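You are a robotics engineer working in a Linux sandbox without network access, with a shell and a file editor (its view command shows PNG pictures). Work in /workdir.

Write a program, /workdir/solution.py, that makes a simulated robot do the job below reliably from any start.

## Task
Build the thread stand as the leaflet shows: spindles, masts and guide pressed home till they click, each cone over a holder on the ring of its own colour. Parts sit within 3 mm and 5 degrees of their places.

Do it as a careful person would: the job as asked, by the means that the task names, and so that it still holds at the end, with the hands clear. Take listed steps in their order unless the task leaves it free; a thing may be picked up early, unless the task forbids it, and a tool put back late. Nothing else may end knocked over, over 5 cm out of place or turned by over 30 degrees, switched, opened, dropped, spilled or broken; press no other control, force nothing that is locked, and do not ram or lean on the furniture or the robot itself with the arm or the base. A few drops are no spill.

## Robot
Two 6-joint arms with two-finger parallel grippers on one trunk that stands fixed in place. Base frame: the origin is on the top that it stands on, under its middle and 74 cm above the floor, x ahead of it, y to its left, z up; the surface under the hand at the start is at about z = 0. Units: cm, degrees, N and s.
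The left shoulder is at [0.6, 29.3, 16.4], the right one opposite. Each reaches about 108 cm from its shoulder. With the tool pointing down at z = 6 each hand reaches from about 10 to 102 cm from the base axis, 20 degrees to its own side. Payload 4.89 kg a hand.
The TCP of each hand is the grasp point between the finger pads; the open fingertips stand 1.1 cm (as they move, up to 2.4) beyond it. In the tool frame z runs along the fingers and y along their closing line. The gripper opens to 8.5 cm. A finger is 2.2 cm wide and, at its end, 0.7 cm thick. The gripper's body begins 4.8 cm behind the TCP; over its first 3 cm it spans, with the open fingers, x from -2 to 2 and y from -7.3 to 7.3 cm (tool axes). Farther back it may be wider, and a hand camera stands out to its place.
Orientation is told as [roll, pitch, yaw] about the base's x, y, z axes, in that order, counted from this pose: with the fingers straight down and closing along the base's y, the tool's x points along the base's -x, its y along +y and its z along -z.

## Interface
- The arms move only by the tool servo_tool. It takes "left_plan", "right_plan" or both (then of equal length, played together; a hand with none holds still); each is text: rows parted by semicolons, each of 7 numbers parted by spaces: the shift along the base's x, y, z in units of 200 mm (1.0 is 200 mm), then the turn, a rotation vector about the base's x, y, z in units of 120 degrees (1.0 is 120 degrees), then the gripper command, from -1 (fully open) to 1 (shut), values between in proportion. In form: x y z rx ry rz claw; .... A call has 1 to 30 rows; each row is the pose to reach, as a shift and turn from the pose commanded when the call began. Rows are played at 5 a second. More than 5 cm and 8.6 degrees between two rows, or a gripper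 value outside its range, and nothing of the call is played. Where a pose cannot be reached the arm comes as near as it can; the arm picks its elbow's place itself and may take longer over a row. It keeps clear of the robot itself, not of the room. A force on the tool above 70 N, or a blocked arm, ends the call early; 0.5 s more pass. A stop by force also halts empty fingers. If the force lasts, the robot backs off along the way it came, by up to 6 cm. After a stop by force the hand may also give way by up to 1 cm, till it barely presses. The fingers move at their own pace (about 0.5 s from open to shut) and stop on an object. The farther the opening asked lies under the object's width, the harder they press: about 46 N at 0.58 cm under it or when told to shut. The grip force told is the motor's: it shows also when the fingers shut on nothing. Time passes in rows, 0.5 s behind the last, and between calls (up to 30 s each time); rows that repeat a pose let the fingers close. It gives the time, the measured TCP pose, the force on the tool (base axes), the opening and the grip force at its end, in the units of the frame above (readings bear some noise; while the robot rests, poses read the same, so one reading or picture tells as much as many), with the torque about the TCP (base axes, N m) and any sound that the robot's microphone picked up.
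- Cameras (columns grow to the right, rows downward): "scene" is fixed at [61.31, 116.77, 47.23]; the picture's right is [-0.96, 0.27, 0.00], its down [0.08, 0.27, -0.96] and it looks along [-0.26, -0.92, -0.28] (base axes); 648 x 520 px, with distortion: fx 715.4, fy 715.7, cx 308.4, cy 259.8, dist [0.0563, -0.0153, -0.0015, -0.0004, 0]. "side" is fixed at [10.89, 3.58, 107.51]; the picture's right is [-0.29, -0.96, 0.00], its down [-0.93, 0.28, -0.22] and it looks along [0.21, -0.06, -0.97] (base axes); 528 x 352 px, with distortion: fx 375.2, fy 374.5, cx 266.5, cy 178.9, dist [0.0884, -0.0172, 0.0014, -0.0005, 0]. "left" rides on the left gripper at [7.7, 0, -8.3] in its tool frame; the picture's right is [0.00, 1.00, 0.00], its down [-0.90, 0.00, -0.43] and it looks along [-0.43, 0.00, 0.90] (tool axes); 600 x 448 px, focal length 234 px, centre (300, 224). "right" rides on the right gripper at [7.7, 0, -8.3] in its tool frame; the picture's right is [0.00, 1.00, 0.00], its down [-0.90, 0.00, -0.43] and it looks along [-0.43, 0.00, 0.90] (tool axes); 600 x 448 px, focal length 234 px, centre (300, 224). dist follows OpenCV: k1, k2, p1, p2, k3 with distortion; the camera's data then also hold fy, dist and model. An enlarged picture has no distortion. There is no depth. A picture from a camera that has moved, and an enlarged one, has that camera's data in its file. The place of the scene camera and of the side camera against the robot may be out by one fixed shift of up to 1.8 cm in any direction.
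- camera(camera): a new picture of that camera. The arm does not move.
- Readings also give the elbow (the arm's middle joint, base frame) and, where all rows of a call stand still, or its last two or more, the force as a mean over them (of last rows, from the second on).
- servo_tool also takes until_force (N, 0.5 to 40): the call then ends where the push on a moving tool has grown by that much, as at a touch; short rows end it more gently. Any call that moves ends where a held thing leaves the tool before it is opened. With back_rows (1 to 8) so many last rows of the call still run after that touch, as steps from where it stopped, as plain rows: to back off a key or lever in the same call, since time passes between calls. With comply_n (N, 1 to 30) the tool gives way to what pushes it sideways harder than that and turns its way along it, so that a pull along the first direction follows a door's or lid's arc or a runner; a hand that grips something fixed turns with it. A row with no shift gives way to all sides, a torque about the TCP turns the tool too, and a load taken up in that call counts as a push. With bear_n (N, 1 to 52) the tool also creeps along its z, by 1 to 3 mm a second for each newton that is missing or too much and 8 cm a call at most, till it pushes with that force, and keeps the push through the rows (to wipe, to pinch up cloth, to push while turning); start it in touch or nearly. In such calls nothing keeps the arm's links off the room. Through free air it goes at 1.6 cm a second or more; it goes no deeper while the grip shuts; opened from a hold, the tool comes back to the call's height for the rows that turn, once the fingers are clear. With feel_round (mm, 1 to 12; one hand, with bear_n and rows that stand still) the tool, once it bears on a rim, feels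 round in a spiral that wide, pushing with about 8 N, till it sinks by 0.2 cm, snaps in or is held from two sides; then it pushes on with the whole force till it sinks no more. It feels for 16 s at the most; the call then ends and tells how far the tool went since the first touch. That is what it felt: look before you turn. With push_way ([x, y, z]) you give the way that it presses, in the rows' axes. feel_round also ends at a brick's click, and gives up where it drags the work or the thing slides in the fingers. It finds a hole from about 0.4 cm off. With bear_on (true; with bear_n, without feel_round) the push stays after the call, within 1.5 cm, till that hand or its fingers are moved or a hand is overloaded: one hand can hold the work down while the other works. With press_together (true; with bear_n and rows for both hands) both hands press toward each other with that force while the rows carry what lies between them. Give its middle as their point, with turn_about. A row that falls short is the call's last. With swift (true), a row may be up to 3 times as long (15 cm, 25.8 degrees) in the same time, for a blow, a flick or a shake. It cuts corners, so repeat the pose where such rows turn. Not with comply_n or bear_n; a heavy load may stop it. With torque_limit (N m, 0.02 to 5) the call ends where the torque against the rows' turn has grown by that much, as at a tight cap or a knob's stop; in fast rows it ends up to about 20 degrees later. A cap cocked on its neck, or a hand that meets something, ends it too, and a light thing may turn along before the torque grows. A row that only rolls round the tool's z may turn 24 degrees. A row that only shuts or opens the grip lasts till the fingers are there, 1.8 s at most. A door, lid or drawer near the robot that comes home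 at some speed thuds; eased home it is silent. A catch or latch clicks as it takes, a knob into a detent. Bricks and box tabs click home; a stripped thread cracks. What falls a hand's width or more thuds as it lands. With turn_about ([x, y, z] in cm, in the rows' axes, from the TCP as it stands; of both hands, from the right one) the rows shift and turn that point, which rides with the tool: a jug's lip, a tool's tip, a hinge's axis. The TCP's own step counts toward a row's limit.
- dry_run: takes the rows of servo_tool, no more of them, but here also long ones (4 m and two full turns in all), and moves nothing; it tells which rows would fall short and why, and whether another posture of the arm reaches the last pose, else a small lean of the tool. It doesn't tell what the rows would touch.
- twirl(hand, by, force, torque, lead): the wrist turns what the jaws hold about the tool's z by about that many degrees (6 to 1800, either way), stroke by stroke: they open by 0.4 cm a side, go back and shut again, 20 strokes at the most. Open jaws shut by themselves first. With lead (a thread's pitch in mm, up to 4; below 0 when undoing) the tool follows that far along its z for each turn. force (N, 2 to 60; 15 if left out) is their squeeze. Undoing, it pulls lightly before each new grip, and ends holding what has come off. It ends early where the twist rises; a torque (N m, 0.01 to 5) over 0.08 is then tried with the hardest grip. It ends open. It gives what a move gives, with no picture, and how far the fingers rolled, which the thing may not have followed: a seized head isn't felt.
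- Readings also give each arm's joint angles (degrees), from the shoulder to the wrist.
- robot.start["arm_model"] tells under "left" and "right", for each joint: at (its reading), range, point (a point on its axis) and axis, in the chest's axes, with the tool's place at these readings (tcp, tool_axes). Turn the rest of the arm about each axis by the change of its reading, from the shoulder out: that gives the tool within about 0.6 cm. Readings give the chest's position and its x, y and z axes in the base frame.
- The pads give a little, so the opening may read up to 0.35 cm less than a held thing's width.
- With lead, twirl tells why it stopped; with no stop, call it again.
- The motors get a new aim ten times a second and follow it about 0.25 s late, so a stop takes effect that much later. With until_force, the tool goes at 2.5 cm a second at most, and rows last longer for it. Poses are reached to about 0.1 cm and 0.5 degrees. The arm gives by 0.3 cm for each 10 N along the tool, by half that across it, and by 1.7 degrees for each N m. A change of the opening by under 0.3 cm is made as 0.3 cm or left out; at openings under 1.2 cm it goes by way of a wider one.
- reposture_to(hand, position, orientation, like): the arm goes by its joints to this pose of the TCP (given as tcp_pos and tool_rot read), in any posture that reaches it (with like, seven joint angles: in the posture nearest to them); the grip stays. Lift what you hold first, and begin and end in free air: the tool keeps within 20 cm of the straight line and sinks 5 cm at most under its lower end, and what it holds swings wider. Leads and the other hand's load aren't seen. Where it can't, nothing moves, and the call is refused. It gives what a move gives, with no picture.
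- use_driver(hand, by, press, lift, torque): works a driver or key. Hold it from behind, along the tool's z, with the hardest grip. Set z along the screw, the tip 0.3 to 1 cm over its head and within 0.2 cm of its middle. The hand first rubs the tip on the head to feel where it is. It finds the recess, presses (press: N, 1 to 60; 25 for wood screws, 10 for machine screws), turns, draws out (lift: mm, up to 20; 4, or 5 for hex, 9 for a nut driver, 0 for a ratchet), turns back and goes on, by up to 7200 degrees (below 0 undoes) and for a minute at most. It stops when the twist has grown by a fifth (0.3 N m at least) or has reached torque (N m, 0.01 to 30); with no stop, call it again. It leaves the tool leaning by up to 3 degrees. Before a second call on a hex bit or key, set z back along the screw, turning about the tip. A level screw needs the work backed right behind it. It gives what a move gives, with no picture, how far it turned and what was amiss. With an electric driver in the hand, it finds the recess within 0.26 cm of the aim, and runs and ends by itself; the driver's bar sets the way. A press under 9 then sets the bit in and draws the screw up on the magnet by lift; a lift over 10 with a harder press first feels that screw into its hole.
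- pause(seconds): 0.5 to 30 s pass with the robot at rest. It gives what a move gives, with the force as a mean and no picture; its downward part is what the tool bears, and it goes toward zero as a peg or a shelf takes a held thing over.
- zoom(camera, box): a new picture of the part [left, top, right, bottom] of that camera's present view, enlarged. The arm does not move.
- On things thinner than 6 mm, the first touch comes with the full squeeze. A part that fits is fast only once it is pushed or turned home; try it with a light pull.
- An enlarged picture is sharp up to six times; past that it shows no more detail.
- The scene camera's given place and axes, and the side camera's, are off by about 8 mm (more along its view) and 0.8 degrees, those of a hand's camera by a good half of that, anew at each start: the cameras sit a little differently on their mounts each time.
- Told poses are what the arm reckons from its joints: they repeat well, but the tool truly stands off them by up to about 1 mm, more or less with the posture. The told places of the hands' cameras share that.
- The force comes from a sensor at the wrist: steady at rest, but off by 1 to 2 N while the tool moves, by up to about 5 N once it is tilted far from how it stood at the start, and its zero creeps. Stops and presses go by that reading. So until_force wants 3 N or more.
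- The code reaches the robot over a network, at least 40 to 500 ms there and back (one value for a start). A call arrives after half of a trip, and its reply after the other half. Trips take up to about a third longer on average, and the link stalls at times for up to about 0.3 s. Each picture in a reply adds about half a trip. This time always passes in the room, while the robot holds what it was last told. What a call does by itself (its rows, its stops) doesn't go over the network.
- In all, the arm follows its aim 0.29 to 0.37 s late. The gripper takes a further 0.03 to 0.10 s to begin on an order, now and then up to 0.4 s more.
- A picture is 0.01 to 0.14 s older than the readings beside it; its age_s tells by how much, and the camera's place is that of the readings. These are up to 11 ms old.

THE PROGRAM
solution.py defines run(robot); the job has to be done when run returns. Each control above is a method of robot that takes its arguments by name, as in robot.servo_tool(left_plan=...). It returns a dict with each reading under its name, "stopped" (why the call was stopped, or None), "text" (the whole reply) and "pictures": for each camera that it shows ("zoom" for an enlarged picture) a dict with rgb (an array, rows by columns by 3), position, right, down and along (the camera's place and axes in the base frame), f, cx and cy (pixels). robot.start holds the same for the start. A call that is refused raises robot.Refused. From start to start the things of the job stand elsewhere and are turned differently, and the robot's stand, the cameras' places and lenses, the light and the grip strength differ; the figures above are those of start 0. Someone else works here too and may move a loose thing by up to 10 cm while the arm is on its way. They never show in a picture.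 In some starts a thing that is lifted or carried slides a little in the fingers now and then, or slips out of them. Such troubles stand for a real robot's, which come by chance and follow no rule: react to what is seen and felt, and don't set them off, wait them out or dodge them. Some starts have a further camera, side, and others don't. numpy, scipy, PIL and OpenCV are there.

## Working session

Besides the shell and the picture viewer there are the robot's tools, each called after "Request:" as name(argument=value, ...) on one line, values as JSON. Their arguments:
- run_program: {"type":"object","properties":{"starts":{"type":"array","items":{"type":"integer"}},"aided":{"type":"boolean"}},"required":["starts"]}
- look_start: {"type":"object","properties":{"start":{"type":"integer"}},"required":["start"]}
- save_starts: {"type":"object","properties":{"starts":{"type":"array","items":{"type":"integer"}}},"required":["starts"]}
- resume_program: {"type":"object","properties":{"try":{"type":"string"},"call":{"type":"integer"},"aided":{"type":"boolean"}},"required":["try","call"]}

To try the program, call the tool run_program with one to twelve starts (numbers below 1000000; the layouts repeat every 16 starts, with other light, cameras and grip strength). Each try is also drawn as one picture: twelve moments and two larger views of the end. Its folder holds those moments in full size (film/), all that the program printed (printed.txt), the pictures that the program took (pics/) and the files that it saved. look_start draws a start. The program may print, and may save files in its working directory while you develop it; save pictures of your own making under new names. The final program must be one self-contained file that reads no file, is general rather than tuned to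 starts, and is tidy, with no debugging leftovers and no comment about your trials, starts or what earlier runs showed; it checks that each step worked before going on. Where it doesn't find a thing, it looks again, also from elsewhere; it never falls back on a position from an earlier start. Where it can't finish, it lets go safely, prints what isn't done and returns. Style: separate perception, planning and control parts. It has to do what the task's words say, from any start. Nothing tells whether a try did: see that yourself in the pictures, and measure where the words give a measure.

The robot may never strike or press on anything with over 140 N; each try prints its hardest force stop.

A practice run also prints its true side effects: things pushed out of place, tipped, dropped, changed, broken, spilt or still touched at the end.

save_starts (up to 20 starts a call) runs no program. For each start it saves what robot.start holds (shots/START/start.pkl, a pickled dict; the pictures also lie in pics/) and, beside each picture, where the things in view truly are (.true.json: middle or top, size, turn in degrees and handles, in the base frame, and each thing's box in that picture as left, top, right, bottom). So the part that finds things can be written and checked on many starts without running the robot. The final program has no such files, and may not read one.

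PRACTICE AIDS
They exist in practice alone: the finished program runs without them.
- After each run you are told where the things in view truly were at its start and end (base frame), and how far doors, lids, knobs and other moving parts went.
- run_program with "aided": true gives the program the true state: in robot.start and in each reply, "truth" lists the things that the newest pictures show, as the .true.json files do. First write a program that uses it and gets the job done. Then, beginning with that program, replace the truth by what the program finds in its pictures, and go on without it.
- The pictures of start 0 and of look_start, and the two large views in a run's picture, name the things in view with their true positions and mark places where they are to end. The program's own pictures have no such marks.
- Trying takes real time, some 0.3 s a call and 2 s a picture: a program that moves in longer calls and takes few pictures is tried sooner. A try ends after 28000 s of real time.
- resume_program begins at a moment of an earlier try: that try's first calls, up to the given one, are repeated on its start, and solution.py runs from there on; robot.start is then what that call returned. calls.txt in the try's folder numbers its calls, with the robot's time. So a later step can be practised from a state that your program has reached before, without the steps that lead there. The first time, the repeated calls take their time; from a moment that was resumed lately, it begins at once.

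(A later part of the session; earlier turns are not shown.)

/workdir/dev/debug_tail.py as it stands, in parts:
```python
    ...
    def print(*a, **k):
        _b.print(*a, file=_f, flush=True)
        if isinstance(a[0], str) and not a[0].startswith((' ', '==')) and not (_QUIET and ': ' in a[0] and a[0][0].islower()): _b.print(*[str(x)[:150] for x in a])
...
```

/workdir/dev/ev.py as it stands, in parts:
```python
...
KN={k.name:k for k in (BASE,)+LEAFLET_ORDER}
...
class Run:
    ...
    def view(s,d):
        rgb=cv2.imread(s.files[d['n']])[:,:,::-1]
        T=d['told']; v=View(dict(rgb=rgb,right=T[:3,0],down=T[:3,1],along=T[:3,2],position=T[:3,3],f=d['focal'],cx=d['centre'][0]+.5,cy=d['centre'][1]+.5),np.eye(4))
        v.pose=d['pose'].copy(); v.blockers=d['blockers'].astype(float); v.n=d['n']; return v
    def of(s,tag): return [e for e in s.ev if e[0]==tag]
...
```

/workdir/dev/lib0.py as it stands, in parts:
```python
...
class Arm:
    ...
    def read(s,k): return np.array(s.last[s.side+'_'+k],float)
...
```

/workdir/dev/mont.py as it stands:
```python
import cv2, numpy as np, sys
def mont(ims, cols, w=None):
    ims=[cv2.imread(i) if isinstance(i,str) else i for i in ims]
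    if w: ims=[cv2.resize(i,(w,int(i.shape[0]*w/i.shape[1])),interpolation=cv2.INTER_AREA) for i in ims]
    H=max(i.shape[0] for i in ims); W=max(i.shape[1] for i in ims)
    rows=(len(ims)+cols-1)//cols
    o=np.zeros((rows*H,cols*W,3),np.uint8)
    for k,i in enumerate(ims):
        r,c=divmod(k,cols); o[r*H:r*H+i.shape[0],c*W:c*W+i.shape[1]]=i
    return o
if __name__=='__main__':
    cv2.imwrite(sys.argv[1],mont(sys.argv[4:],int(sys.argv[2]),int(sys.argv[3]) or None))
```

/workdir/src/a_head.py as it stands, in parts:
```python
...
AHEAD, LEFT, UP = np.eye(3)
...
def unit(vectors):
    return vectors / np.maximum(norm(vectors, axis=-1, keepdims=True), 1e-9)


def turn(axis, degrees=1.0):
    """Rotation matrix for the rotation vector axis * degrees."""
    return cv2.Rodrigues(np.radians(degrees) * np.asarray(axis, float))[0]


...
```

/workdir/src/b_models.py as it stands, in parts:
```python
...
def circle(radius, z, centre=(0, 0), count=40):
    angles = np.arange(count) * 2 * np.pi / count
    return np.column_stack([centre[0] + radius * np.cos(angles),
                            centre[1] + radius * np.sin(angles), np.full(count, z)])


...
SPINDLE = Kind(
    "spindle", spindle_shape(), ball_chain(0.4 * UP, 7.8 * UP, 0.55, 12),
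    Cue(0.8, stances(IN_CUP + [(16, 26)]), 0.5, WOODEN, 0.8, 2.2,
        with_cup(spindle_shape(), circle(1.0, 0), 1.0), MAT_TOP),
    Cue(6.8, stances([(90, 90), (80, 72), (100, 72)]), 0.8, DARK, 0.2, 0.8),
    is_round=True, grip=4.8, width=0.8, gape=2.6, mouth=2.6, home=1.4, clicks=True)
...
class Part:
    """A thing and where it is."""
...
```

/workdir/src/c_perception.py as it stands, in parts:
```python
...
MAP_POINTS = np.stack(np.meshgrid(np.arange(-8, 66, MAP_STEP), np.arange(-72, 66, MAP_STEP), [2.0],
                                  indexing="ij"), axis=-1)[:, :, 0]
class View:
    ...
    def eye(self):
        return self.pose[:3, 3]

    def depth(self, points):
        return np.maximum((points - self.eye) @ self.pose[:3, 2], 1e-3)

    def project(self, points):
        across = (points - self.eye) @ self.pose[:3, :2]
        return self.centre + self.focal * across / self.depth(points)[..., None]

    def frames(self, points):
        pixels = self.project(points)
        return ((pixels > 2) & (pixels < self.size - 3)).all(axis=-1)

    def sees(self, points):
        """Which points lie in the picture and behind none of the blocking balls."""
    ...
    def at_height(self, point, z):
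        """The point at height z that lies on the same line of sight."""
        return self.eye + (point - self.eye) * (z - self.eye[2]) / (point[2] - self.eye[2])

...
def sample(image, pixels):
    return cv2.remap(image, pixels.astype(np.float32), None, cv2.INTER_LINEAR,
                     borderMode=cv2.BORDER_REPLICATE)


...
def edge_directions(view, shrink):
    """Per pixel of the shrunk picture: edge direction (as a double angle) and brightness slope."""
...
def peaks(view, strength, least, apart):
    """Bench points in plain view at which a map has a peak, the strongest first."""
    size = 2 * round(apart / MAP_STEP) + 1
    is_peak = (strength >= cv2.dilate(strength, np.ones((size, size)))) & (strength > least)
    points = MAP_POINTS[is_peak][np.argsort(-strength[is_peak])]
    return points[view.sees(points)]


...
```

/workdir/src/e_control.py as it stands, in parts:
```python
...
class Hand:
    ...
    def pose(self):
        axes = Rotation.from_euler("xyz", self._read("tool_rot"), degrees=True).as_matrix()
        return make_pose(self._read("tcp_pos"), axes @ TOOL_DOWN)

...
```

Request:
run_program(starts=[2,4,5,6,7,11,12,14,0,9], aided=true)

```text
start 2: the program ran to its end; ended at 524 s after 337 calls; force stops 0; side effects: none; picture: runs/011_start2/film.png
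truly, at the start (base frame, cm): thread stand base middle [26.7, -0.4, 1.8], turned 0.0 degrees; cone holder middle [19.6, -13.2, 2.2], turned -127.0 degrees; thread cone middle [45.1, 7.0, 5.1], turned -102.0 degrees; cone holder middle [28.8, -25.6, 2.6], turned -156.0 degrees; thread cone middle [31.7, 41.4, 5.9], turned 71.0 degrees; cone holder middle [23.3, -31.0, 2.6], turned -91.0 degrees; thread cone middle [44.5, 42.6, 5.9], turned 62.0 degrees; cone holder middle [7.1, -16.8, 1.8], turned -33.0 degrees; thread cone middle [53.1, 34.3, 5.7], turned -91.0 degrees; spindle middle [34.5, -19.6, 4.9], turned 90.0 degrees; spindle middle [34.5, -26.2, 4.9], turned 90.0 degrees; spindle middle [34.5, -32.8, 4.9], turned 90.0 degrees; spindle middle [34.5, -39.4, 4.9], turned 90.0 degrees; thick mast middle [44.0, -24.0, 7.0], turned -90.0 degrees; thin mast middle [44.0, -35.0, 6.7], turned -90.0 degrees; thread guide middle [8.3, 24.3, 1.6], turned -170.0 degrees
truly, at the end (base frame, cm): thread stand base middle [26.7, -0.4, 1.8], turned 0.0 degrees; cone holder middle [19.6, -13.1, 2.2], turned -127.0 degrees; thread cone middle [45.1, 7.0, 5.1], turned -102.0 degrees; cone holder middle [28.8, -25.6, 2.6], turned -156.0 degrees; thread cone middle [31.7, 41.4, 5.9], turned 71.0 degrees; cone holder middle [23.3, -31.0, 2.6], turned -91.0 degrees; thread cone middle [44.5, 42.6, 5.9], turned 62.0 degrees; cone holder middle [7.1, -16.8, 1.8], turned -33.0 degrees; thread cone middle [53.1, 34.3, 5.7], turned -91.0 degrees; spindle middle [32.9, -10.2, 1.4], turned 58.0 degrees; spindle middle [22.8, -1.3, 2.5], turned -158.0 degrees; spindle middle [37.6, -21.8, 1.2], turned 164.0 degrees; spindle middle [31.6, -46.6, 0.8], turned 8.0 degrees; thick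 mast middle [47.3, -4.1, 1.0], turned 166.0 degrees; thin mast middle [28.8, -1.7, 7.3], turned -89.0 degrees; thread guide middle [8.3, 24.3, 1.6], turned -170.0 degrees
setback it is nowhere to be seen
The thread stand is built.
VERDICT filled 0/15 worst 0.00 bad []
END calls 336 t 518.7 real 470

start 4: the program ran to its end; ended at 380 s after 353 calls; force stops 0; side effects: none; picture: runs/011_start4/film.png
truly, at the start (base frame, cm): thread stand base middle [40.6, -1.3, 1.8], turned 5.0 degrees; cone holder middle [7.9, -27.1, 1.8], turned 124.0 degrees; thread cone middle [43.7, 15.0, 5.9], turned 62.0 degrees; cone holder middle [29.6, -32.7, 2.6], turned -164.0 degrees; thread cone middle [39.0, 34.7, 5.9], turned -35.0 degrees; cone holder middle [17.6, -31.3, 1.8], turned -111.0 degrees; thread cone middle [47.7, 40.3, 5.9], turned -101.0 degrees; cone holder middle [20.4, -12.8, 2.2], turned -162.0 degrees; thread cone middle [44.6, 25.9, 5.9], turned -89.0 degrees; spindle middle [34.5, -19.6, 4.9], turned 90.0 degrees; spindle middle [34.5, -26.2, 4.9], turned 90.0 degrees; spindle middle [34.5, -32.8, 4.9], turned 90.0 degrees; spindle middle [34.5, -39.4, 4.9], turned 90.0 degrees; thick mast middle [44.0, -24.0, 7.0], turned -90.0 degrees; thin mast middle [44.0, -35.0, 6.7], turned -90.0 degrees; thread guide middle [11.7, 26.0, 1.6], turned -62.0 degrees
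truly, at the end (base frame, cm): thread stand base middle [40.6, -1.3, 1.8], turned 5.0 degrees; cone holder middle [7.9, -27.1, 1.8], turned 124.0 degrees; thread cone middle [43.7, 15.0, 5.9], turned 62.0 degrees; cone holder middle [29.6, -32.7, 2.6], turned -164.0 degrees; thread cone middle [39.0, 34.7, 5.9], turned -35.0 degrees; cone holder middle [17.6, -31.3, 1.8], turned -111.0 degrees; thread cone middle [47.7, 40.3, 5.9], turned -101.0 degrees; cone holder middle [20.4, -12.8, 2.2], turned -162.0 degrees; thread cone middle [44.6, 25.9, 5.9], turned -89.0 degrees; spindle middle [40.4, -12.9, 0.9], turned 138.0 degrees; spindle middle [40.2, -19.2, 1.2], turned 127.0 degrees; spindle middle [35.4, 3.1, 5.6], turned 104.0 degrees; spindle middle [36.2, -43.5, 1.2], turned 2.0 degrees; thick mast middle [45.8, 0.4, 2.4], turned 139.0 degrees; thin mast middle [29.8, -4.5, 1.8], turned -84.0 degrees; thread guide middle [29.0, 9.0, 1.6], turned -143.0 degrees
The thread stand is built.
VERDICT filled 0/15 worst 0.10 bad []
END calls 352 t 378.5 real 373

start 5: the program ran to its end; ended at 335 s after 300 calls; force stops 0; side effects: none; picture: runs/011_start5/film.png
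truly, at the start (base frame, cm): thread stand base middle [33.0, 0.8, 1.8], turned -84.0 degrees; cone holder middle [22.4, -12.6, 1.8], turned 165.0 degrees; thread cone middle [47.5, 16.5, 5.9], turned 1.0 degrees; cone holder middle [17.8, -25.4, 1.8], turned -1.0 degrees; thread cone middle [40.7, 33.8, 5.9], turned -59.0 degrees; cone holder middle [23.8, -29.9, 2.6], turned -112.0 degrees; thread cone middle [43.6, 44.6, 5.6], turned -18.0 degrees; cone holder middle [23.0, -40.4, 2.6], turned -152.0 degrees; thread cone middle [46.1, 24.8, 5.9], turned 72.0 degrees; spindle middle [34.5, -19.6, 4.9], turned 90.0 degrees; spindle middle [34.5, -26.2, 4.9], turned 90.0 degrees; spindle middle [34.5, -32.8, 4.9], turned 90.0 degrees; spindle middle [34.5, -39.4, 4.9], turned 90.0 degrees; thick mast middle [44.0, -24.0, 7.0], turned -90.0 degrees; thin mast middle [44.0, -35.0, 6.7], turned -90.0 degrees; thread guide middle [23.9, 35.1, 2.4], turned -122.0 degrees
truly, at the end (base frame, cm): thread stand base middle [33.0, 0.8, 1.8], turned -84.0 degrees; cone holder middle [22.4, -12.6, 1.8], turned 165.0 degrees; thread cone middle [47.5, 16.5, 5.9], turned 1.0 degrees; cone holder middle [17.8, -25.4, 1.8], turned -1.0 degrees; thread cone middle [40.7, 33.8, 5.9], turned -59.0 degrees; cone holder middle [23.8, -29.9, 2.6], turned -112.0 degrees; thread cone middle [43.6, 44.6, 5.6], turned -18.0 degrees; cone holder middle [23.0, -40.4, 2.6], turned -152.0 degrees; thread cone middle [46.1, 24.8, 5.9], turned 72.0 degrees; spindle middle [37.2, 6.1, 5.6], turned 85.0 degrees; spindle middle [34.9, -25.8, 4.9], turned 102.0 degrees; spindle middle [28.7, -4.4, 5.6], turned 173.0 degrees; spindle middle [37.6, -4.7, 6.0], turned 166.0 degrees; thick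 mast middle [36.6, -16.9, 1.8], turned 13.0 degrees; thin mast middle [50.0, -33.0, 1.4], turned 67.0 degrees; thread guide middle [34.5, 25.1, 2.4], turned -119.0 degrees
The thread stand is built.
VERDICT filled 0/15 worst 1.52 bad []
END calls 299 t 334.4 real 321

start 6: the program ran to its end; ended at 421 s after 316 calls; force stops 0; side effects: none; picture: runs/011_start6/film.png
truly, at the start (base frame, cm): thread stand base middle [36.8, -0.1, 1.8], turned 36.0 degrees; cone holder middle [22.1, -18.4, 2.6], turned -143.0 degrees; thread cone middle [36.0, 18.5, 5.9], turned 90.0 degrees; cone holder middle [26.8, -29.2, 2.6], turned -125.0 degrees; thread cone middle [41.6, 44.7, 5.7], turned 29.0 degrees; cone holder middle [17.5, -31.7, 2.2], turned -123.0 degrees; thread cone middle [53.2, 35.4, 5.7], turned 53.0 degrees; cone holder middle [20.4, -39.9, 2.6], turned -70.0 degrees; thread cone middle [48.3, 25.1, 5.9], turned 6.0 degrees; spindle middle [34.1, -22.6, 4.9], turned 85.0 degrees; spindle middle [33.5, -29.2, 4.9], turned 85.0 degrees; spindle middle [33.0, -35.7, 4.9], turned 85.0 degrees; spindle middle [32.4, -42.3, 4.9], turned 85.0 degrees; thick mast middle [43.2, -27.8, 7.0], turned -95.0 degrees; thin mast middle [42.3, -38.7, 6.7], turned -95.0 degrees; thread guide middle [19.7, 28.3, 2.2], turned -112.0 degrees
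truly, at the end (base frame, cm): thread stand base middle [36.8, -0.1, 1.8], turned 36.0 degrees; cone holder middle [22.1, -18.4, 2.6], turned -143.0 degrees; thread cone middle [36.2, 18.7, 5.9], turned 89.0 degrees; cone holder middle [26.8, -29.2, 2.6], turned -125.0 degrees; thread cone middle [41.6, 44.7, 5.7], turned 29.0 degrees; cone holder middle [17.5, -31.7, 2.2], turned -124.0 degrees; thread cone middle [53.2, 35.4, 5.7], turned 53.0 degrees; cone holder middle [20.4, -39.9, 2.6], turned -70.0 degrees; thread cone middle [48.3, 25.1, 5.9], turned 6.0 degrees; spindle middle [38.5, -15.5, 0.8], turned -173.0 degrees; spindle middle [30.1, 1.0, 5.6], turned 93.0 degrees; spindle middle [33.0, -35.7, 4.9], turned 129.0 degrees; spindle middle [43.0, -35.2, 1.2], turned -45.0 degrees; thick mast middle [43.1, -7.3, 2.0], turned -54.0 degrees; thin mast middle [36.7, 3.8, 2.1], turned 149.0 degrees; thread guide middle [30.7, 11.7, 1.8], turned -64.0 degrees
The thread stand is built.
VERDICT filled 0/15 worst 0.10 bad []
END calls 315 t 417.0 real 380

start 7: the program ran to its end; ended at 416 s after 314 calls; force stops 0; side effects: none; picture: runs/011_start7/film.png
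truly, at the start (base frame, cm): thread stand base middle [25.4, 1.1, 1.8], turned 87.0 degrees; cone holder middle [3.6, -18.6, 1.8], turned -42.0 degrees; thread cone middle [31.5, 19.1, 5.9], turned -92.0 degrees; cone holder middle [25.4, -21.7, 2.6], turned 102.0 degrees; thread cone middle [32.1, 47.6, 5.9], turned -45.0 degrees; cone holder middle [21.4, -31.9, 2.6], turned -76.0 degrees; thread cone middle [42.3, 37.9, 5.9], turned 169.0 degrees; cone holder middle [0.1, -28.0, 1.8], turned -167.0 degrees; thread cone middle [39.5, 28.8, 5.9], turned 90.0 degrees; spindle middle [29.5, -14.6, 4.9], turned 90.0 degrees; spindle middle [29.5, -21.2, 4.9], turned 90.0 degrees; spindle middle [29.5, -27.8, 4.9], turned 90.0 degrees; spindle middle [29.5, -34.4, 4.9], turned 90.0 degrees; thick mast middle [39.0, -19.0, 7.0], turned -90.0 degrees; thin mast middle [39.0, -30.0, 6.7], turned -90.0 degrees; thread guide middle [18.6, 30.6, 2.4], turned -80.0 degrees
truly, at the end (base frame, cm): thread stand base middle [25.4, 1.1, 1.8], turned 87.0 degrees; cone holder middle [3.6, -18.6, 1.8], turned -42.0 degrees; thread cone middle [31.6, 17.4, 5.7], turned -93.0 degrees; cone holder middle [25.4, -21.7, 2.6], turned 102.0 degrees; thread cone middle [32.1, 47.6, 5.9], turned -45.0 degrees; cone holder middle [21.4, -31.9, 2.6], turned -76.0 degrees; thread cone middle [42.3, 37.9, 5.9], turned 169.0 degrees; cone holder middle [0.1, -28.0, 1.8], turned -167.0 degrees; thread cone middle [39.5, 28.8, 5.9], turned 90.0 degrees; spindle middle [29.2, -15.1, 4.9], turned 56.0 degrees; spindle middle [33.0, -12.5, 1.2], turned -7.0 degrees; spindle middle [25.0, -6.0, 1.8], turned 7.0 degrees; spindle middle [35.1, -28.6, 1.2], turned 132.0 degrees; thick mast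 middle [26.2, 6.7, 2.2], turned -164.0 degrees; thin mast middle [36.3, -18.6, 1.5], turned 93.0 degrees; thread guide middle [21.6, 18.5, 2.3], turned -31.0 degrees
The thread stand is built.
VERDICT filled 0/15 worst 0.00 bad []
END calls 313 t 412.0 real 405

start 11: the program ran to its end; ended at 383 s after 315 calls; force stops 0; side effects: none; picture: runs/011_start11/film.png
truly, at the start (base frame, cm): thread stand base middle [27.2, -10.7, 1.8], turned 38.0 degrees; cone holder middle [22.0, -30.0, 2.6], turned 104.0 degrees; thread cone middle [47.7, 0.4, 5.4], turned 76.0 degrees; cone holder middle [17.7, -36.0, 1.8], turned -151.0 degrees; thread cone middle [35.7, 17.3, 5.9], turned 92.0 degrees; cone holder middle [29.8, -39.1, 2.6], turned -25.0 degrees; thread cone middle [45.3, 14.2, 5.9], turned 32.0 degrees; cone holder middle [28.8, -49.3, 2.6], turned -46.0 degrees; thread cone middle [37.1, 35.4, 5.6], turned 102.0 degrees; spindle middle [34.5, -29.6, 4.9], turned 90.0 degrees; spindle middle [34.5, -36.2, 4.9], turned 90.0 degrees; spindle middle [34.5, -42.8, 4.9], turned 90.0 degrees; spindle middle [34.5, -49.4, 4.9], turned 90.0 degrees; thick mast middle [44.0, -34.0, 7.0], turned -90.0 degrees; thin mast middle [44.0, -45.0, 6.7], turned -90.0 degrees; thread guide middle [17.4, 21.8, 1.6], turned -135.0 degrees
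truly, at the end (base frame, cm): thread stand base middle [27.2, -10.7, 1.8], turned 38.0 degrees; cone holder middle [22.0, -30.0, 2.6], turned 104.0 degrees; thread cone middle [47.7, 0.4, 5.4], turned 76.0 degrees; cone holder middle [17.7, -36.0, 1.8], turned -151.0 degrees; thread cone middle [35.7, 17.3, 5.9], turned 92.0 degrees; cone holder middle [29.8, -39.1, 2.6], turned -25.0 degrees; thread cone middle [45.3, 14.2, 5.9], turned 32.0 degrees; cone holder middle [28.8, -49.3, 2.6], turned -46.0 degrees; thread cone middle [37.1, 35.4, 5.6], turned 102.0 degrees; spindle middle [41.3, -14.9, 0.4], turned -105.0 degrees; spindle middle [26.6, -17.2, 5.6], turned 94.0 degrees; spindle middle [31.5, -23.0, 0.9], turned 152.0 degrees; spindle middle [36.2, -28.4, 1.2], turned 170.0 degrees; thick mast middle [40.4, -17.6, 1.0], turned -93.0 degrees; thin mast middle [44.1, -42.2, 6.7], turned -85.0 degrees; thread guide middle [24.3, 13.5, 2.4], turned -116.0 degrees
The thread stand is built.
VERDICT filled 0/15 worst 0.31 bad []
END calls 314 t 380.8 real 373

start 12: the program ran to its end; ended at 436 s after 304 calls; force stops 0; side effects: none; picture: runs/011_start12/film.png
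truly, at the start (base frame, cm): thread stand base middle [38.9, 1.8, 1.8], turned 1.0 degrees; cone holder middle [30.0, -14.7, 2.2], turned 162.0 degrees; thread cone middle [42.4, 17.5, 5.9], turned 121.0 degrees; cone holder middle [28.4, -27.5, 2.6], turned -142.0 degrees; thread cone middle [32.5, 36.1, 5.9], turned 175.0 degrees; cone holder middle [26.1, -34.5, 2.6], turned -136.0 degrees; thread cone middle [47.8, 28.4, 5.9], turned -156.0 degrees; cone holder middle [23.7, -17.2, 2.6], turned -174.0 degrees; thread cone middle [52.8, 37.2, 5.6], turned 95.0 degrees; spindle middle [33.7, -21.0, 4.9], turned 90.0 degrees; spindle middle [33.7, -27.6, 4.9], turned 90.0 degrees; spindle middle [33.7, -34.2, 4.9], turned 90.0 degrees; spindle middle [33.6, -40.8, 4.9], turned 90.0 degrees; thick mast middle [43.2, -25.4, 7.0], turned -90.0 degrees; thin mast middle [43.1, -36.4, 6.7], turned -90.0 degrees; thread guide middle [20.0, 31.6, 2.4], turned -135.0 degrees
truly, at the end (base frame, cm): thread stand base middle [38.9, 1.8, 1.8], turned 1.0 degrees; cone holder middle [30.0, -14.7, 2.2], turned 161.0 degrees; thread cone middle [42.4, 17.5, 5.9], turned 121.0 degrees; cone holder middle [28.4, -27.5, 2.6], turned -142.0 degrees; thread cone middle [32.5, 36.1, 5.9], turned 175.0 degrees; cone holder middle [26.0, -34.5, 2.6], turned -136.0 degrees; thread cone middle [47.8, 28.4, 5.9], turned -156.0 degrees; cone holder middle [23.7, -17.2, 2.6], turned -174.0 degrees; thread cone middle [52.8, 37.2, 5.6], turned 95.0 degrees; spindle middle [36.4, -12.8, 0.8], turned -29.0 degrees; spindle middle [34.2, -3.1, 5.6], turned 130.0 degrees; spindle middle [41.4, -21.7, 1.2], turned -6.0 degrees; spindle middle [29.2, -46.9, 1.0], turned -34.0 degrees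; thick mast middle [42.8, -9.0, 6.2], turned -90.0 degrees; thin mast middle [39.9, -0.2, 7.3], turned -89.0 degrees; thread guide middle [36.7, 13.3, 1.9], turned 129.0 degrees
The thread stand is built.
VERDICT filled 0/15 worst 0.10 bad []
END calls 303 t 431.6 real 397

start 14: the program ran to its end; ended at 360 s after 306 calls; force stops 0; side effects: none; picture: runs/011_start14/film.png
truly, at the start (base frame, cm): thread stand base middle [35.5, -2.3, 1.8], turned 13.0 degrees; cone holder middle [14.0, -12.4, 1.8], turned 87.0 degrees; thread cone middle [39.8, 11.8, 5.6], turned 101.0 degrees; cone holder middle [17.6, -25.2, 1.8], turned 177.0 degrees; thread cone middle [46.7, 42.1, 5.9], turned 72.0 degrees; cone holder middle [20.6, -31.6, 2.6], turned 147.0 degrees; thread cone middle [41.8, 32.5, 5.9], turned -13.0 degrees; cone holder middle [16.4, -18.5, 1.8], turned -165.0 degrees; thread cone middle [53.3, 30.2, 5.6], turned -9.0 degrees; spindle middle [34.5, -19.6, 4.9], turned 90.0 degrees; spindle middle [34.5, -26.2, 4.9], turned 90.0 degrees; spindle middle [34.5, -32.8, 4.9], turned 90.0 degrees; spindle middle [34.5, -39.4, 4.9], turned 90.0 degrees; thick mast middle [44.0, -24.0, 7.0], turned -90.0 degrees; thin mast middle [44.0, -35.0, 6.7], turned -90.0 degrees; thread guide middle [28.3, 30.0, 2.4], turned -5.0 degrees
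truly, at the end (base frame, cm): thread stand base middle [35.5, -2.3, 1.8], turned 13.0 degrees; cone holder middle [14.0, -12.4, 1.8], turned 87.0 degrees; thread cone middle [39.9, 11.8, 5.6], turned 101.0 degrees; cone holder middle [17.6, -25.2, 1.8], turned 177.0 degrees; thread cone middle [46.7, 42.1, 5.9], turned 72.0 degrees; cone holder middle [20.6, -31.6, 2.6], turned 147.0 degrees; thread cone middle [41.8, 32.5, 5.9], turned -13.0 degrees; cone holder middle [16.4, -18.5, 1.8], turned -165.0 degrees; thread cone middle [53.3, 30.2, 5.6], turned -9.0 degrees; spindle middle [38.7, -12.7, 0.4], turned -97.0 degrees; spindle middle [29.8, 1.1, 5.6], turned 69.0 degrees; spindle middle [37.5, -21.8, 1.2], turned 164.0 degrees; spindle middle [34.0, -39.5, 4.9], turned 123.0 degrees; thick mast middle [39.6, -8.6, 7.6], turned -79.0 degrees; thin mast middle [36.7, 3.3, 2.0], turned -61.0 degrees; thread guide middle [31.2, 4.7, 3.0], turned -92.0 degrees
The thread stand is built.
VERDICT filled 0/15 worst 0.24 bad []
END calls 305 t 357.7 real 347

start 0: the program ran to its end; ended at 371 s after 335 calls; force stops 0; side effects: none; picture: runs/011_start0/film.png
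truly, at the start (base frame, cm): thread stand base middle [26.5, -4.4, 1.8], turned -23.0 degrees; cone holder middle [8.4, -21.3, 1.8], turned 81.0 degrees; thread cone middle [44.0, -7.1, 5.1], turned 35.0 degrees; cone holder middle [28.7, -33.5, 2.6], turned 144.0 degrees; thread cone middle [38.9, 40.0, 5.6], turned 120.0 degrees; cone holder middle [18.8, -41.6, 2.2], turned 33.0 degrees; thread cone middle [35.7, 21.4, 5.9], turned 170.0 degrees; cone holder middle [27.2, -45.8, 2.6], turned 110.0 degrees; thread cone middle [53.4, 23.3, 5.6], turned -102.0 degrees; spindle middle [34.5, -24.6, 4.9], turned 90.0 degrees; spindle middle [34.5, -31.2, 4.9], turned 90.0 degrees; spindle middle [34.5, -37.8, 4.9], turned 90.0 degrees; spindle middle [34.5, -44.4, 4.9], turned 90.0 degrees; thick mast middle [44.0, -29.0, 7.0], turned -90.0 degrees; thin mast middle [44.0, -40.0, 6.7], turned -90.0 degrees; thread guide middle [8.1, 23.0, 1.6], turned -91.0 degrees
truly, at the end (base frame, cm): thread stand base middle [26.5, -4.4, 1.8], turned -23.0 degrees; cone holder middle [8.4, -21.3, 1.8], turned 81.0 degrees; thread cone middle [44.0, -7.1, 5.1], turned 35.0 degrees; cone holder middle [28.7, -33.5, 2.6], turned 144.0 degrees; thread cone middle [38.9, 40.0, 5.6], turned 120.0 degrees; cone holder middle [18.8, -41.6, 2.2], turned 33.0 degrees; thread cone middle [35.7, 21.4, 5.9], turned 170.0 degrees; cone holder middle [27.2, -45.8, 2.6], turned 110.0 degrees; thread cone middle [53.4, 23.3, 5.6], turned -102.0 degrees; spindle middle [20.2, -7.0, 5.6], turned 111.0 degrees; spindle middle [41.9, -24.0, 1.2], turned -175.0 degrees; spindle middle [34.5, -37.8, 4.9], turned 103.0 degrees; spindle middle [37.4, -30.3, 1.2], turned 174.0 degrees; thick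 mast middle [41.8, -13.1, 1.0], turned -102.0 degrees; thin mast middle [26.2, -5.6, 7.2], turned -113.0 degrees; thread guide middle [8.1, 23.0, 1.6], turned -91.0 degrees
setback it is nowhere to be seen
The thread stand is built.
VERDICT filled 0/15 worst 0.10 bad []
END calls 334 t 369.9 real 378

start 9: the program ran to its end; ended at 327 s after 297 calls; force stops 0; side effects: none; picture: runs/011_start9/film.png
truly, at the start (base frame, cm): thread stand base middle [25.8, -1.0, 1.8], turned -172.0 degrees; cone holder middle [20.5, -16.5, 2.6], turned 148.0 degrees; thread cone middle [41.7, 17.8, 5.9], turned 49.0 degrees; cone holder middle [28.5, -30.8, 2.6], turned -132.0 degrees; thread cone middle [45.5, 43.8, 5.9], turned -151.0 degrees; cone holder middle [16.8, -32.3, 1.8], turned 111.0 degrees; thread cone middle [35.0, 43.0, 5.9], turned 75.0 degrees; cone holder middle [28.0, -37.5, 2.6], turned 48.0 degrees; thread cone middle [34.1, 28.6, 5.9], turned 8.0 degrees; spindle middle [34.5, -19.6, 4.9], turned 90.0 degrees; spindle middle [34.5, -26.2, 4.9], turned 90.0 degrees; spindle middle [34.5, -32.8, 4.9], turned 90.0 degrees; spindle middle [34.5, -39.4, 4.9], turned 90.0 degrees; thick mast middle [44.0, -24.0, 7.0], turned -90.0 degrees; thin mast middle [44.0, -35.0, 6.7], turned -90.0 degrees; thread guide middle [19.6, 33.7, 2.4], turned 58.0 degrees
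truly, at the end (base frame, cm): thread stand base middle [25.8, -1.0, 1.8], turned -172.0 degrees; cone holder middle [20.5, -16.5, 2.6], turned 148.0 degrees; thread cone middle [41.7, 17.8, 5.9], turned 49.0 degrees; cone holder middle [28.5, -30.8, 2.6], turned -132.0 degrees; thread cone middle [45.5, 43.8, 5.9], turned -151.0 degrees; cone holder middle [16.8, -32.3, 1.8], turned 111.0 degrees; thread cone middle [35.0, 43.0, 5.9], turned 75.0 degrees; cone holder middle [28.0, -37.5, 2.6], turned 48.0 degrees; thread cone middle [34.1, 28.6, 5.9], turned 8.0 degrees; spindle middle [34.1, -2.5, 1.8], turned -174.0 degrees; spindle middle [6.7, 5.3, 0.4], turned 145.0 degrees; spindle middle [34.5, -32.8, 4.9], turned 77.0 degrees; spindle middle [23.1, -1.8, 1.8], turned 56.0 degrees; thick mast middle [44.7, -12.0, 1.4], turned -5.0 degrees; thin mast middle [39.6, -16.6, 6.7], turned -91.0 degrees; thread guide middle [19.6, 33.6, 2.4], turned 58.0 degrees
The thread stand is built.
VERDICT filled 0/15 worst 0.00 bad []
END calls 296 t 325.8 real 309
```

```bash
cd /workdir/dev; cat > q1.py <<'E'
from ev import *
ims=[]
for st in (2,4,5,6,7,11,12,14,0,9):
    r=Run(11,st); b=r.of('bench')[0]
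    if st==2: print([t for t in b[5] if t['name']=='spindle'][0])
    print(st,[(t['name'][:5],t['centre'][2],t['tilt']) for t in b[5] if t['name'] in ('spindle', 'thick mast', 'thin mast', 'thread guide')],len(r.of('wide')),len(r.of('shot')))
    if len(ims)<6: ims.append(r.view(r.of('wide')[0][2]).rgb[:,:,::-1])
cv2.imwrite('a.png',mont(ims,3))
E
python3 q1.py
```

```text
{'name': 'spindle', 'centre': [32.9, -10.2, 1.4], 'size': [0.8, 0.8, 8.2], 'yaw': 58.0, 'tilt': 75, 'foot_top_z': [-0.1, 2.9]}
2 [('spind', 1.4, 75), ('spind', 2.5, 100), ('spind', 1.2, 90), ('spind', 0.8, 96), ('thick', 1.0, 88), ('thin ', 7.3, 0), ('threa', 1.6, 0)] 22 52
4 [('spind', 0.9, 97), ('spind', 1.2, 90), ('spind', 5.6, 0), ('spind', 1.2, 90), ('thick', 2.4, 88), ('thin ', 1.8, 100), ('threa', 1.6, 0)] 22 58
5 [('spind', 5.6, 0), ('spind', 4.9, 9), ('spind', 5.6, 0), ('spind', 6.0, 22), ('thick', 1.8, 88), ('thin ', 1.4, 90), ('threa', 2.4, 0)] 22 48
6 [('spind', 0.8, 96), ('spind', 5.6, 0), ('spind', 4.9, 0), ('spind', 1.2, 90), ('thick', 2.0, 79), ('thin ', 2.1, 89), ('threa', 1.8, 3)] 22 56
7 [('spind', 4.9, 9), ('spind', 1.2, 90), ('spind', 1.8, 90), ('spind', 1.2, 90), ('thick', 2.2, 90), ('thin ', 1.5, 89), ('threa', 2.3, 14)] 22 60
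11 [('spind', 0.4, 90), ('spind', 5.6, 5), ('spind', 0.9, 98), ('spind', 1.2, 90), ('thick', 1.0, 88), ('thin ', 6.7, 0), ('threa', 2.4, 0)] 22 53
12 [('spind', 0.8, 96), ('spind', 5.6, 0), ('spind', 1.2, 90), ('spind', 1.0, 98), ('thick', 6.2, 0), ('thin ', 7.3, 0), ('threa', 1.9, 4)] 22 54
14 [('spind', 0.4, 90), ('spind', 5.6, 4), ('spind', 1.2, 90), ('spind', 4.9, 9), ('thick', 7.6, 0), ('thin ', 2.0, 90), ('threa', 3.0, 179)] 22 62
0 [('spind', 5.6, 0), ('spind', 1.2, 90), ('spind', 4.9, 0), ('spind', 1.2, 90), ('thick', 1.0, 88), ('thin ', 7.2, 14), ('threa', 1.6, 0)] 22 49
9 [('spind', 1.8, 90), ('spind', 0.4, 90), ('spind', 4.9, 0), ('spind', 1.8, 90), ('thick', 1.4, 93), ('thin ', 6.7, 0), ('threa', 2.4, 0)] 22 51
```

View /workdir/dev/a.png

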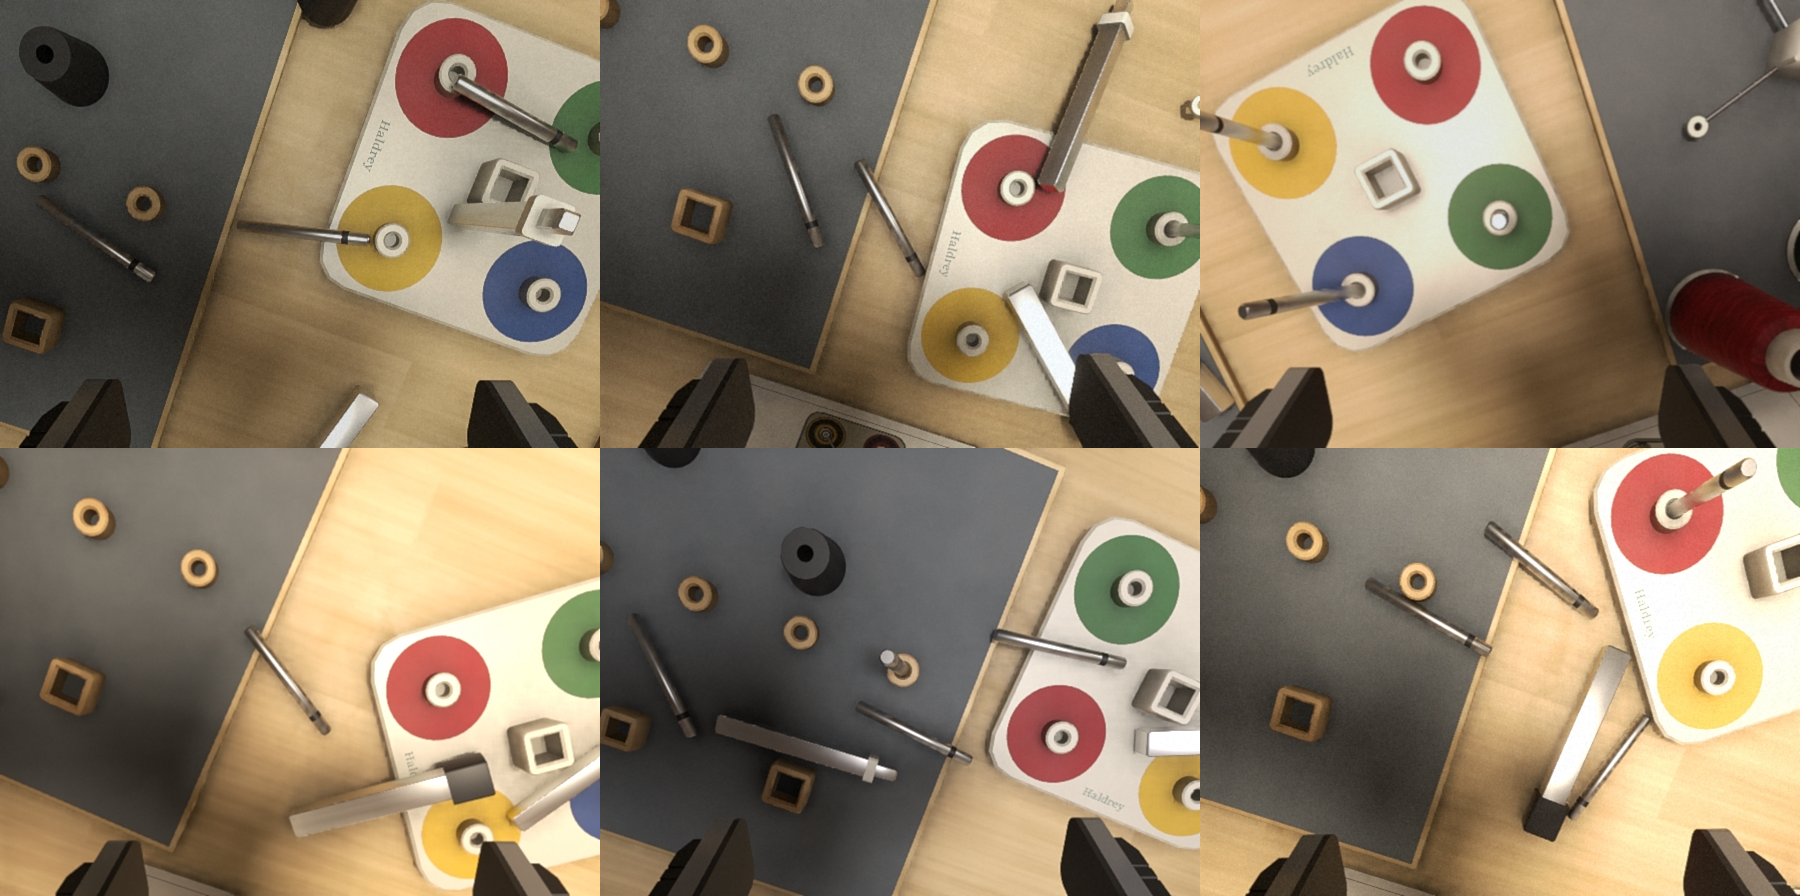

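```bash
cd /workdir/dev; cat > r1.py <<'E'
from ev import *
def rod_strength(view, kind, axes, height, width, shrink):
    directions = cv2.GaussianBlur(edge_directions(view, shrink)[..., :2], (0, 0), BL)
    grid = np.moveaxis(np.indices(directions.shape[1::-1], np.float32), 0, -1).transpose(1, 0, 2)
    pixels = (grid + .5) / shrink - .5
    rays = np.dstack([(pixels - view.centre) / view.focal, np.ones(grid.shape[:2])]) @ view.pose[:3, :3].T
    middles = view.eye + rays * (height - view.eye[2]) / np.minimum(rays[..., 2:], -0.2)
    half = np.float32(shrink * view.focal * width / 2 / view.depth(middles))[..., None]
    best = -1
    for axis in axes:
        along = np.float32(shrink * kind.length * (view.project(middles + axis) - pixels))
        across = unit(along)[..., ::-1] * np.float32([1, -1])
        nu, nv = across[..., 0], across[..., 1]
        w0, w1 = nu * nu - nv * nv, 2 * nu * nv
        def agree(t):
            a, b = (sample(directions, grid + t * along + s * half * across) for s in (-1, 1))
            a = a[..., 0] * w0 + a[..., 1] * w1; b = b[..., 0] * w0 + b[..., 1] * w1
            return np.clip(np.minimum(a, b) * MX + (1 - MX) * (a + b) / 2, LO, HI)
        inside = np.mean([agree(t) for t in (-.42, -.28, -.14, 0, .14, .28, .42)], axis=0)
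        out = np.maximum((agree(-.62) + agree(-.75)) / 2, (agree(.62) + agree(.75)) / 2)
        best = np.maximum(best, (inside - OUT * np.maximum(out, 0)) * (norm(along, axis=2) > 6 * half[..., 0]))
    return best
BL, MX, LO, HI, OUT, SH = map(float, sys.argv[1:7])
W = {'spindle': .8, 'thick mast': 1.8, 'thin mast': 1.35}
ranks = {}; t0 = time.time(); ims = []
for st in (2, 4, 5, 6, 7, 11, 12, 14, 0, 9):
    r = Run(11, st); b = r.of('bench')[0]
    loose = np.vstack([Part(KN[k], p).balls for k, p, c in b[2]])
    rods = [t for t in b[5] if t['name'] in W]
    for e in r.of('wide')[:10]:
        if e[1] is None: continue
        v = r.view(e[2]); v.blockers = np.vstack([v.blockers, loose]); cache = {}
        for t in rods:
            K = KN[t['name']]; c = np.array(t['centre']); lying = t['tilt'] > 45
            if not v.sees(c + np.array([(0,0,0),(3,0,0),(-3,0,0),(0,3,0),(0,-3,0)])).all() or (K is SPINDLE and not lying): continue
            key = (K.name, lying)
            if key not in cache:
                h = 1.3 if lying else K.length / 2 + .7
                s = rod_strength(v, K, [turn(UP, a)[:, 0] for a in range(0, 180, 6)] if lying else [UP], h, W[K.name], SH)
                m = sample(s, np.clip((v.project(MAP_POINTS) + .5) * SH - .5, -9, 9999))
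                cache[key] = np.array([v.at_height(p, h) for p in peaks(v, m, 0.03, 3.0)[:40]]).reshape(-1, 3)
            sp = cache[key]; n = 0; rk = 99
            for p in sp:
                if norm(v.at_height(p, c[2]) - c) < 1.8: rk = n; break
                n += all(norm(v.at_height(p, o['centre'][2]) - o['centre']) > 3.5 for o in rods)
            ranks.setdefault(key, []).append(rk)
            if rk > 2 and len(ims) < 9:
                im = v.rgb[:, :, ::-1].copy()
                for i, p in enumerate(sp[:6]): cv2.putText(im, str(i), tuple(v.project(p).astype(int).tolist()), 0, .6, (0, 255, 0), 2)
                cv2.circle(im, tuple(v.project(c).astype(int).tolist()), 8, (255, 0, 255), 2); ims.append(im)
for k, v in ranks.items(): v = np.array(v); print(k, len(v), 'top1 %.2f top3 %.2f top6 %.2f' % tuple((v < n).mean() for n in (1, 3, 6)))
print(time.time() - t0)
if ims: cv2.imwrite('a.png', mont(ims, 3))
E
python3 r1.py 0.5 0.5 -1 1 0.7 0.6 > o1.txt & python3 r1.py 0.5 1 -.1 .4 0.7 0.6; wait; cat o1.txt
```

```text
('spindle', True) 77 top1 0.52 top3 0.69 top6 0.82
('thin mast', False) 13 top1 0.46 top3 0.46 top6 0.46
('thick mast', True) 23 top1 0.78 top3 0.87 top6 0.87
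('thin mast', True) 16 top1 0.50 top3 0.81 top6 0.81
('thick mast', False) 10 top1 0.50 top3 0.60 top6 0.60
229.05740356445312
('spindle', True) 77 top1 0.48 top3 0.73 top6 0.82
('thin mast', False) 13 top1 0.54 top3 0.54 top6 0.62
('thick mast', True) 23 top1 0.78 top3 0.91 top6 0.91
('thin mast', True) 16 top1 0.81 top3 0.94 top6 0.94
('thick mast', False) 10 top1 0.40 top3 0.60 top6 0.60
233.4822175502777
```

View /workdir/dev/a.png

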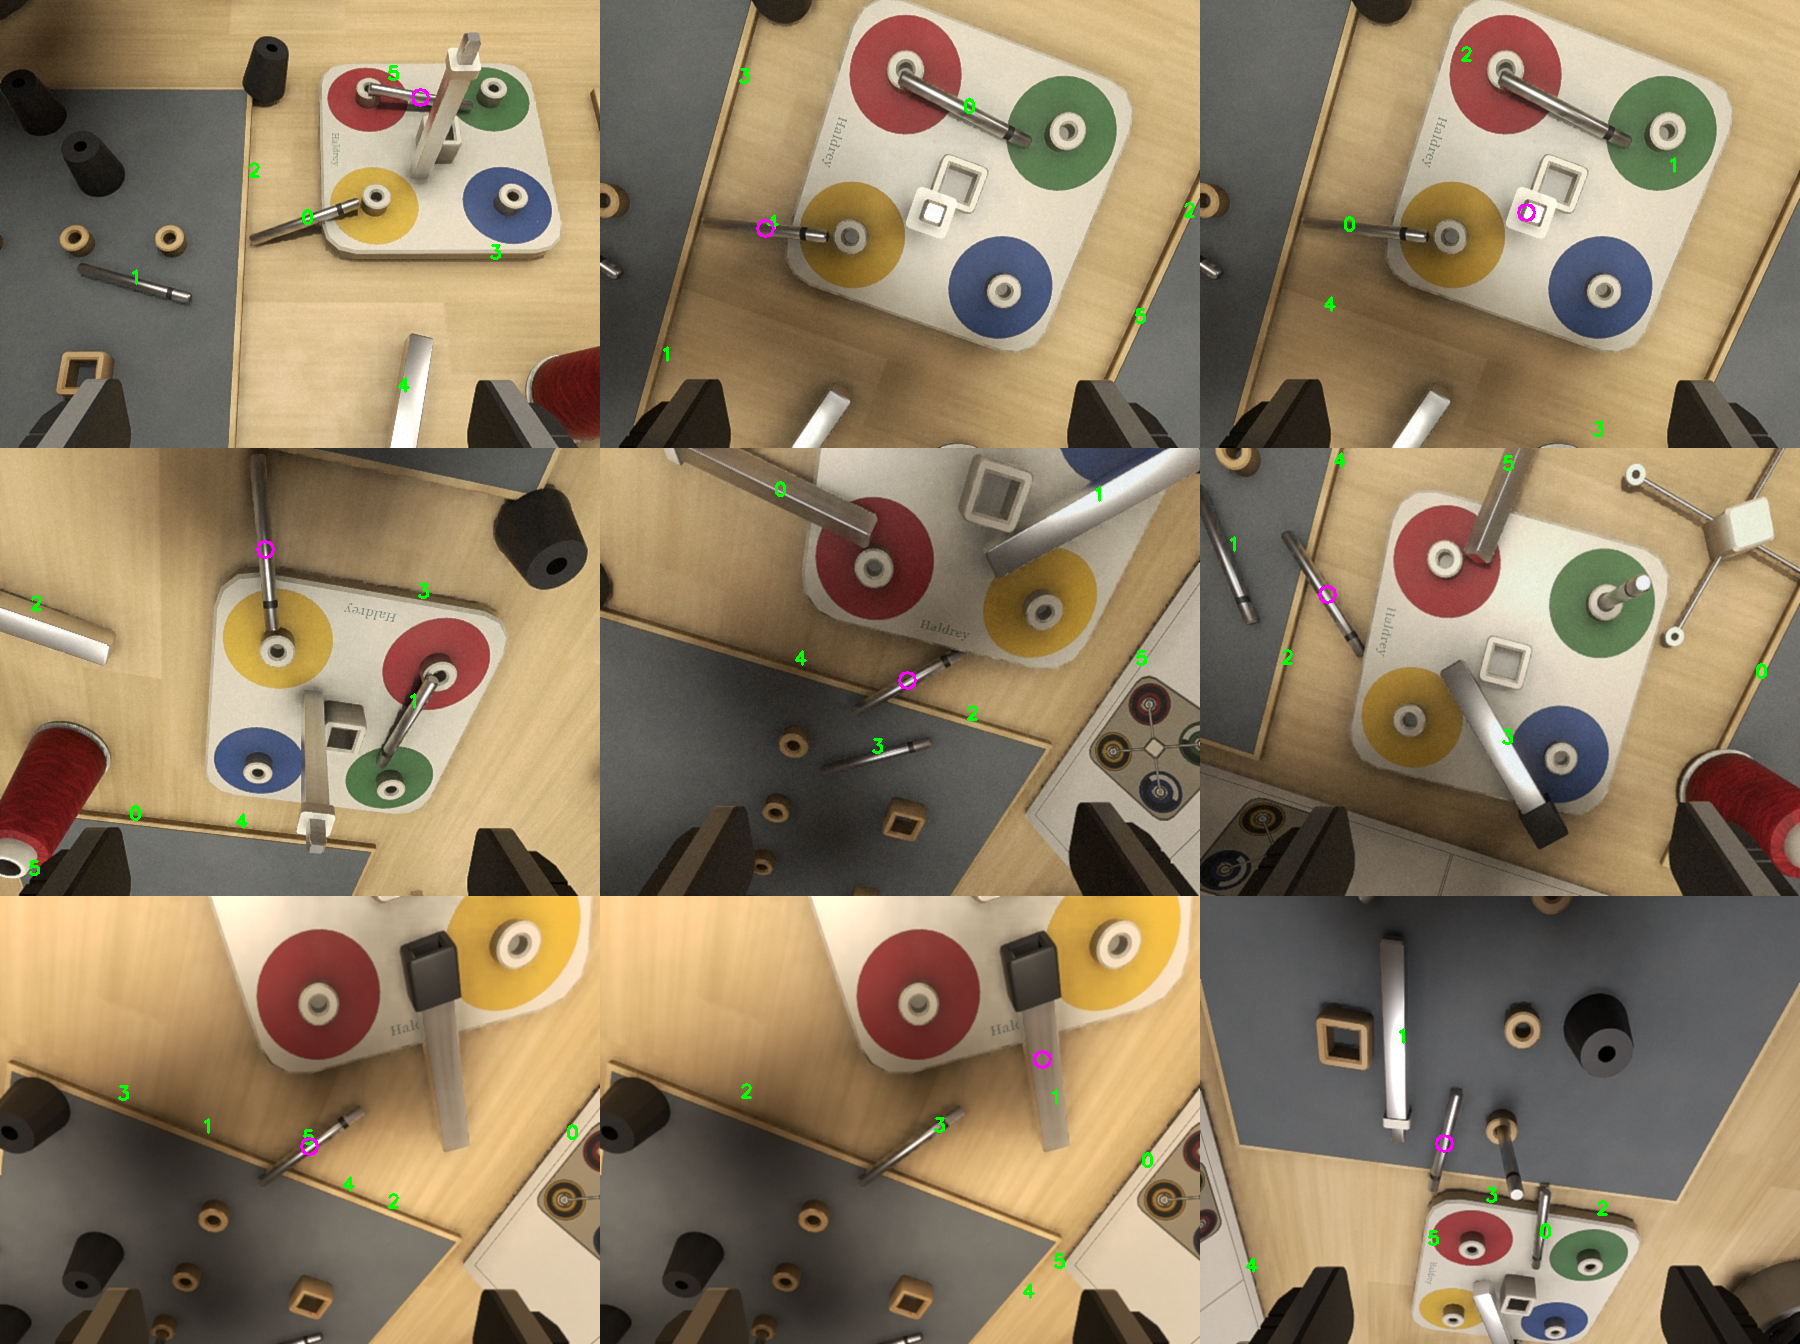

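```bash
cd /workdir/dev; python3 - <<'E'
s=open('r1.py').read()
a=s.index('def rod_strength'); b=s.index('BL, MX')
s=s[:a]+'''def rod_strength(view, kind, axes, height, width, shrink):
    directions = edge_directions(view, shrink)[..., :2].copy()
    inside = view.frames(MAP_POINTS) & (np.indices(MAP_POINTS.shape[:2]).sum(axis=0) % 2 == 0)
    middles = view.eye + (MAP_POINTS[inside] - view.eye) * (height - view.eye[2]) / (2 - view.eye[2])
    pad = -len(middles) % 100; middles = np.vstack([middles, middles[:pad]]).reshape(100, -1, 3)
    pixels = np.float32((view.project(middles) + .5) * shrink - .5)
    directions = cv2.GaussianBlur(directions, (0, 0), BL * width * shrink * view.focal / np.median(view.depth(middles)))
    best = -1
    for axis in axes:
        along = np.float32(shrink * kind.length * (view.project(middles + axis) - view.project(middles)))
        u, v = np.moveaxis(unit(along), -1, 0)
        w0, w1 = v * v - u * u, -2 * u * v
        def agree(t):
            a = sample(directions, pixels + t * along)
            return np.clip(a[..., 0] * w0 + a[..., 1] * w1, LO, HI)
        ins = np.mean([agree(t) for t in (-.4, -.2, 0, .2, .4)], axis=0)
        out = np.maximum((agree(-.65) + agree(-.85)) / 2, (agree(.65) + agree(.85)) / 2)
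        best = np.maximum(best, ins - OUT * np.maximum(out, 0))
    m = np.zeros(inside.shape, np.float32); m[inside] = best.ravel()[:inside.sum()]
    return m
'''+s[b:]
s=s.replace("m = sample(s, np.clip((v.project(MAP_POINTS) + .5) * SH - .5, -9, 9999))","m = s")
open('r2.py','w').write(s)
E
python3 r1.py 0.8 0.5 -.1 .35 1.1 0.6 > o1.txt & python3 r2.py 0.35 1 -.1 .5 1.0 0.7;  wait; cat o1.txt
```

```text
('spindle', True) 77 top1 0.43 top3 0.64 top6 0.73
('thin mast', False) 13 top1 0.23 top3 0.46 top6 0.85
('thick mast', True) 23 top1 0.13 top3 0.43 top6 0.57
('thin mast', True) 16 top1 0.31 top3 0.69 top6 0.75
('thick mast', False) 10 top1 0.30 top3 0.50 top6 0.50
21.20898938179016
('spindle', True) 77 top1 0.47 top3 0.78 top6 0.87
('thin mast', False) 13 top1 0.38 top3 0.46 top6 0.46
('thick mast', True) 23 top1 0.78 top3 0.91 top6 0.91
('thin mast', True) 16 top1 0.56 top3 0.75 top6 0.81
('thick mast', False) 10 top1 0.40 top3 0.60 top6 0.60
210.10717630386353
```

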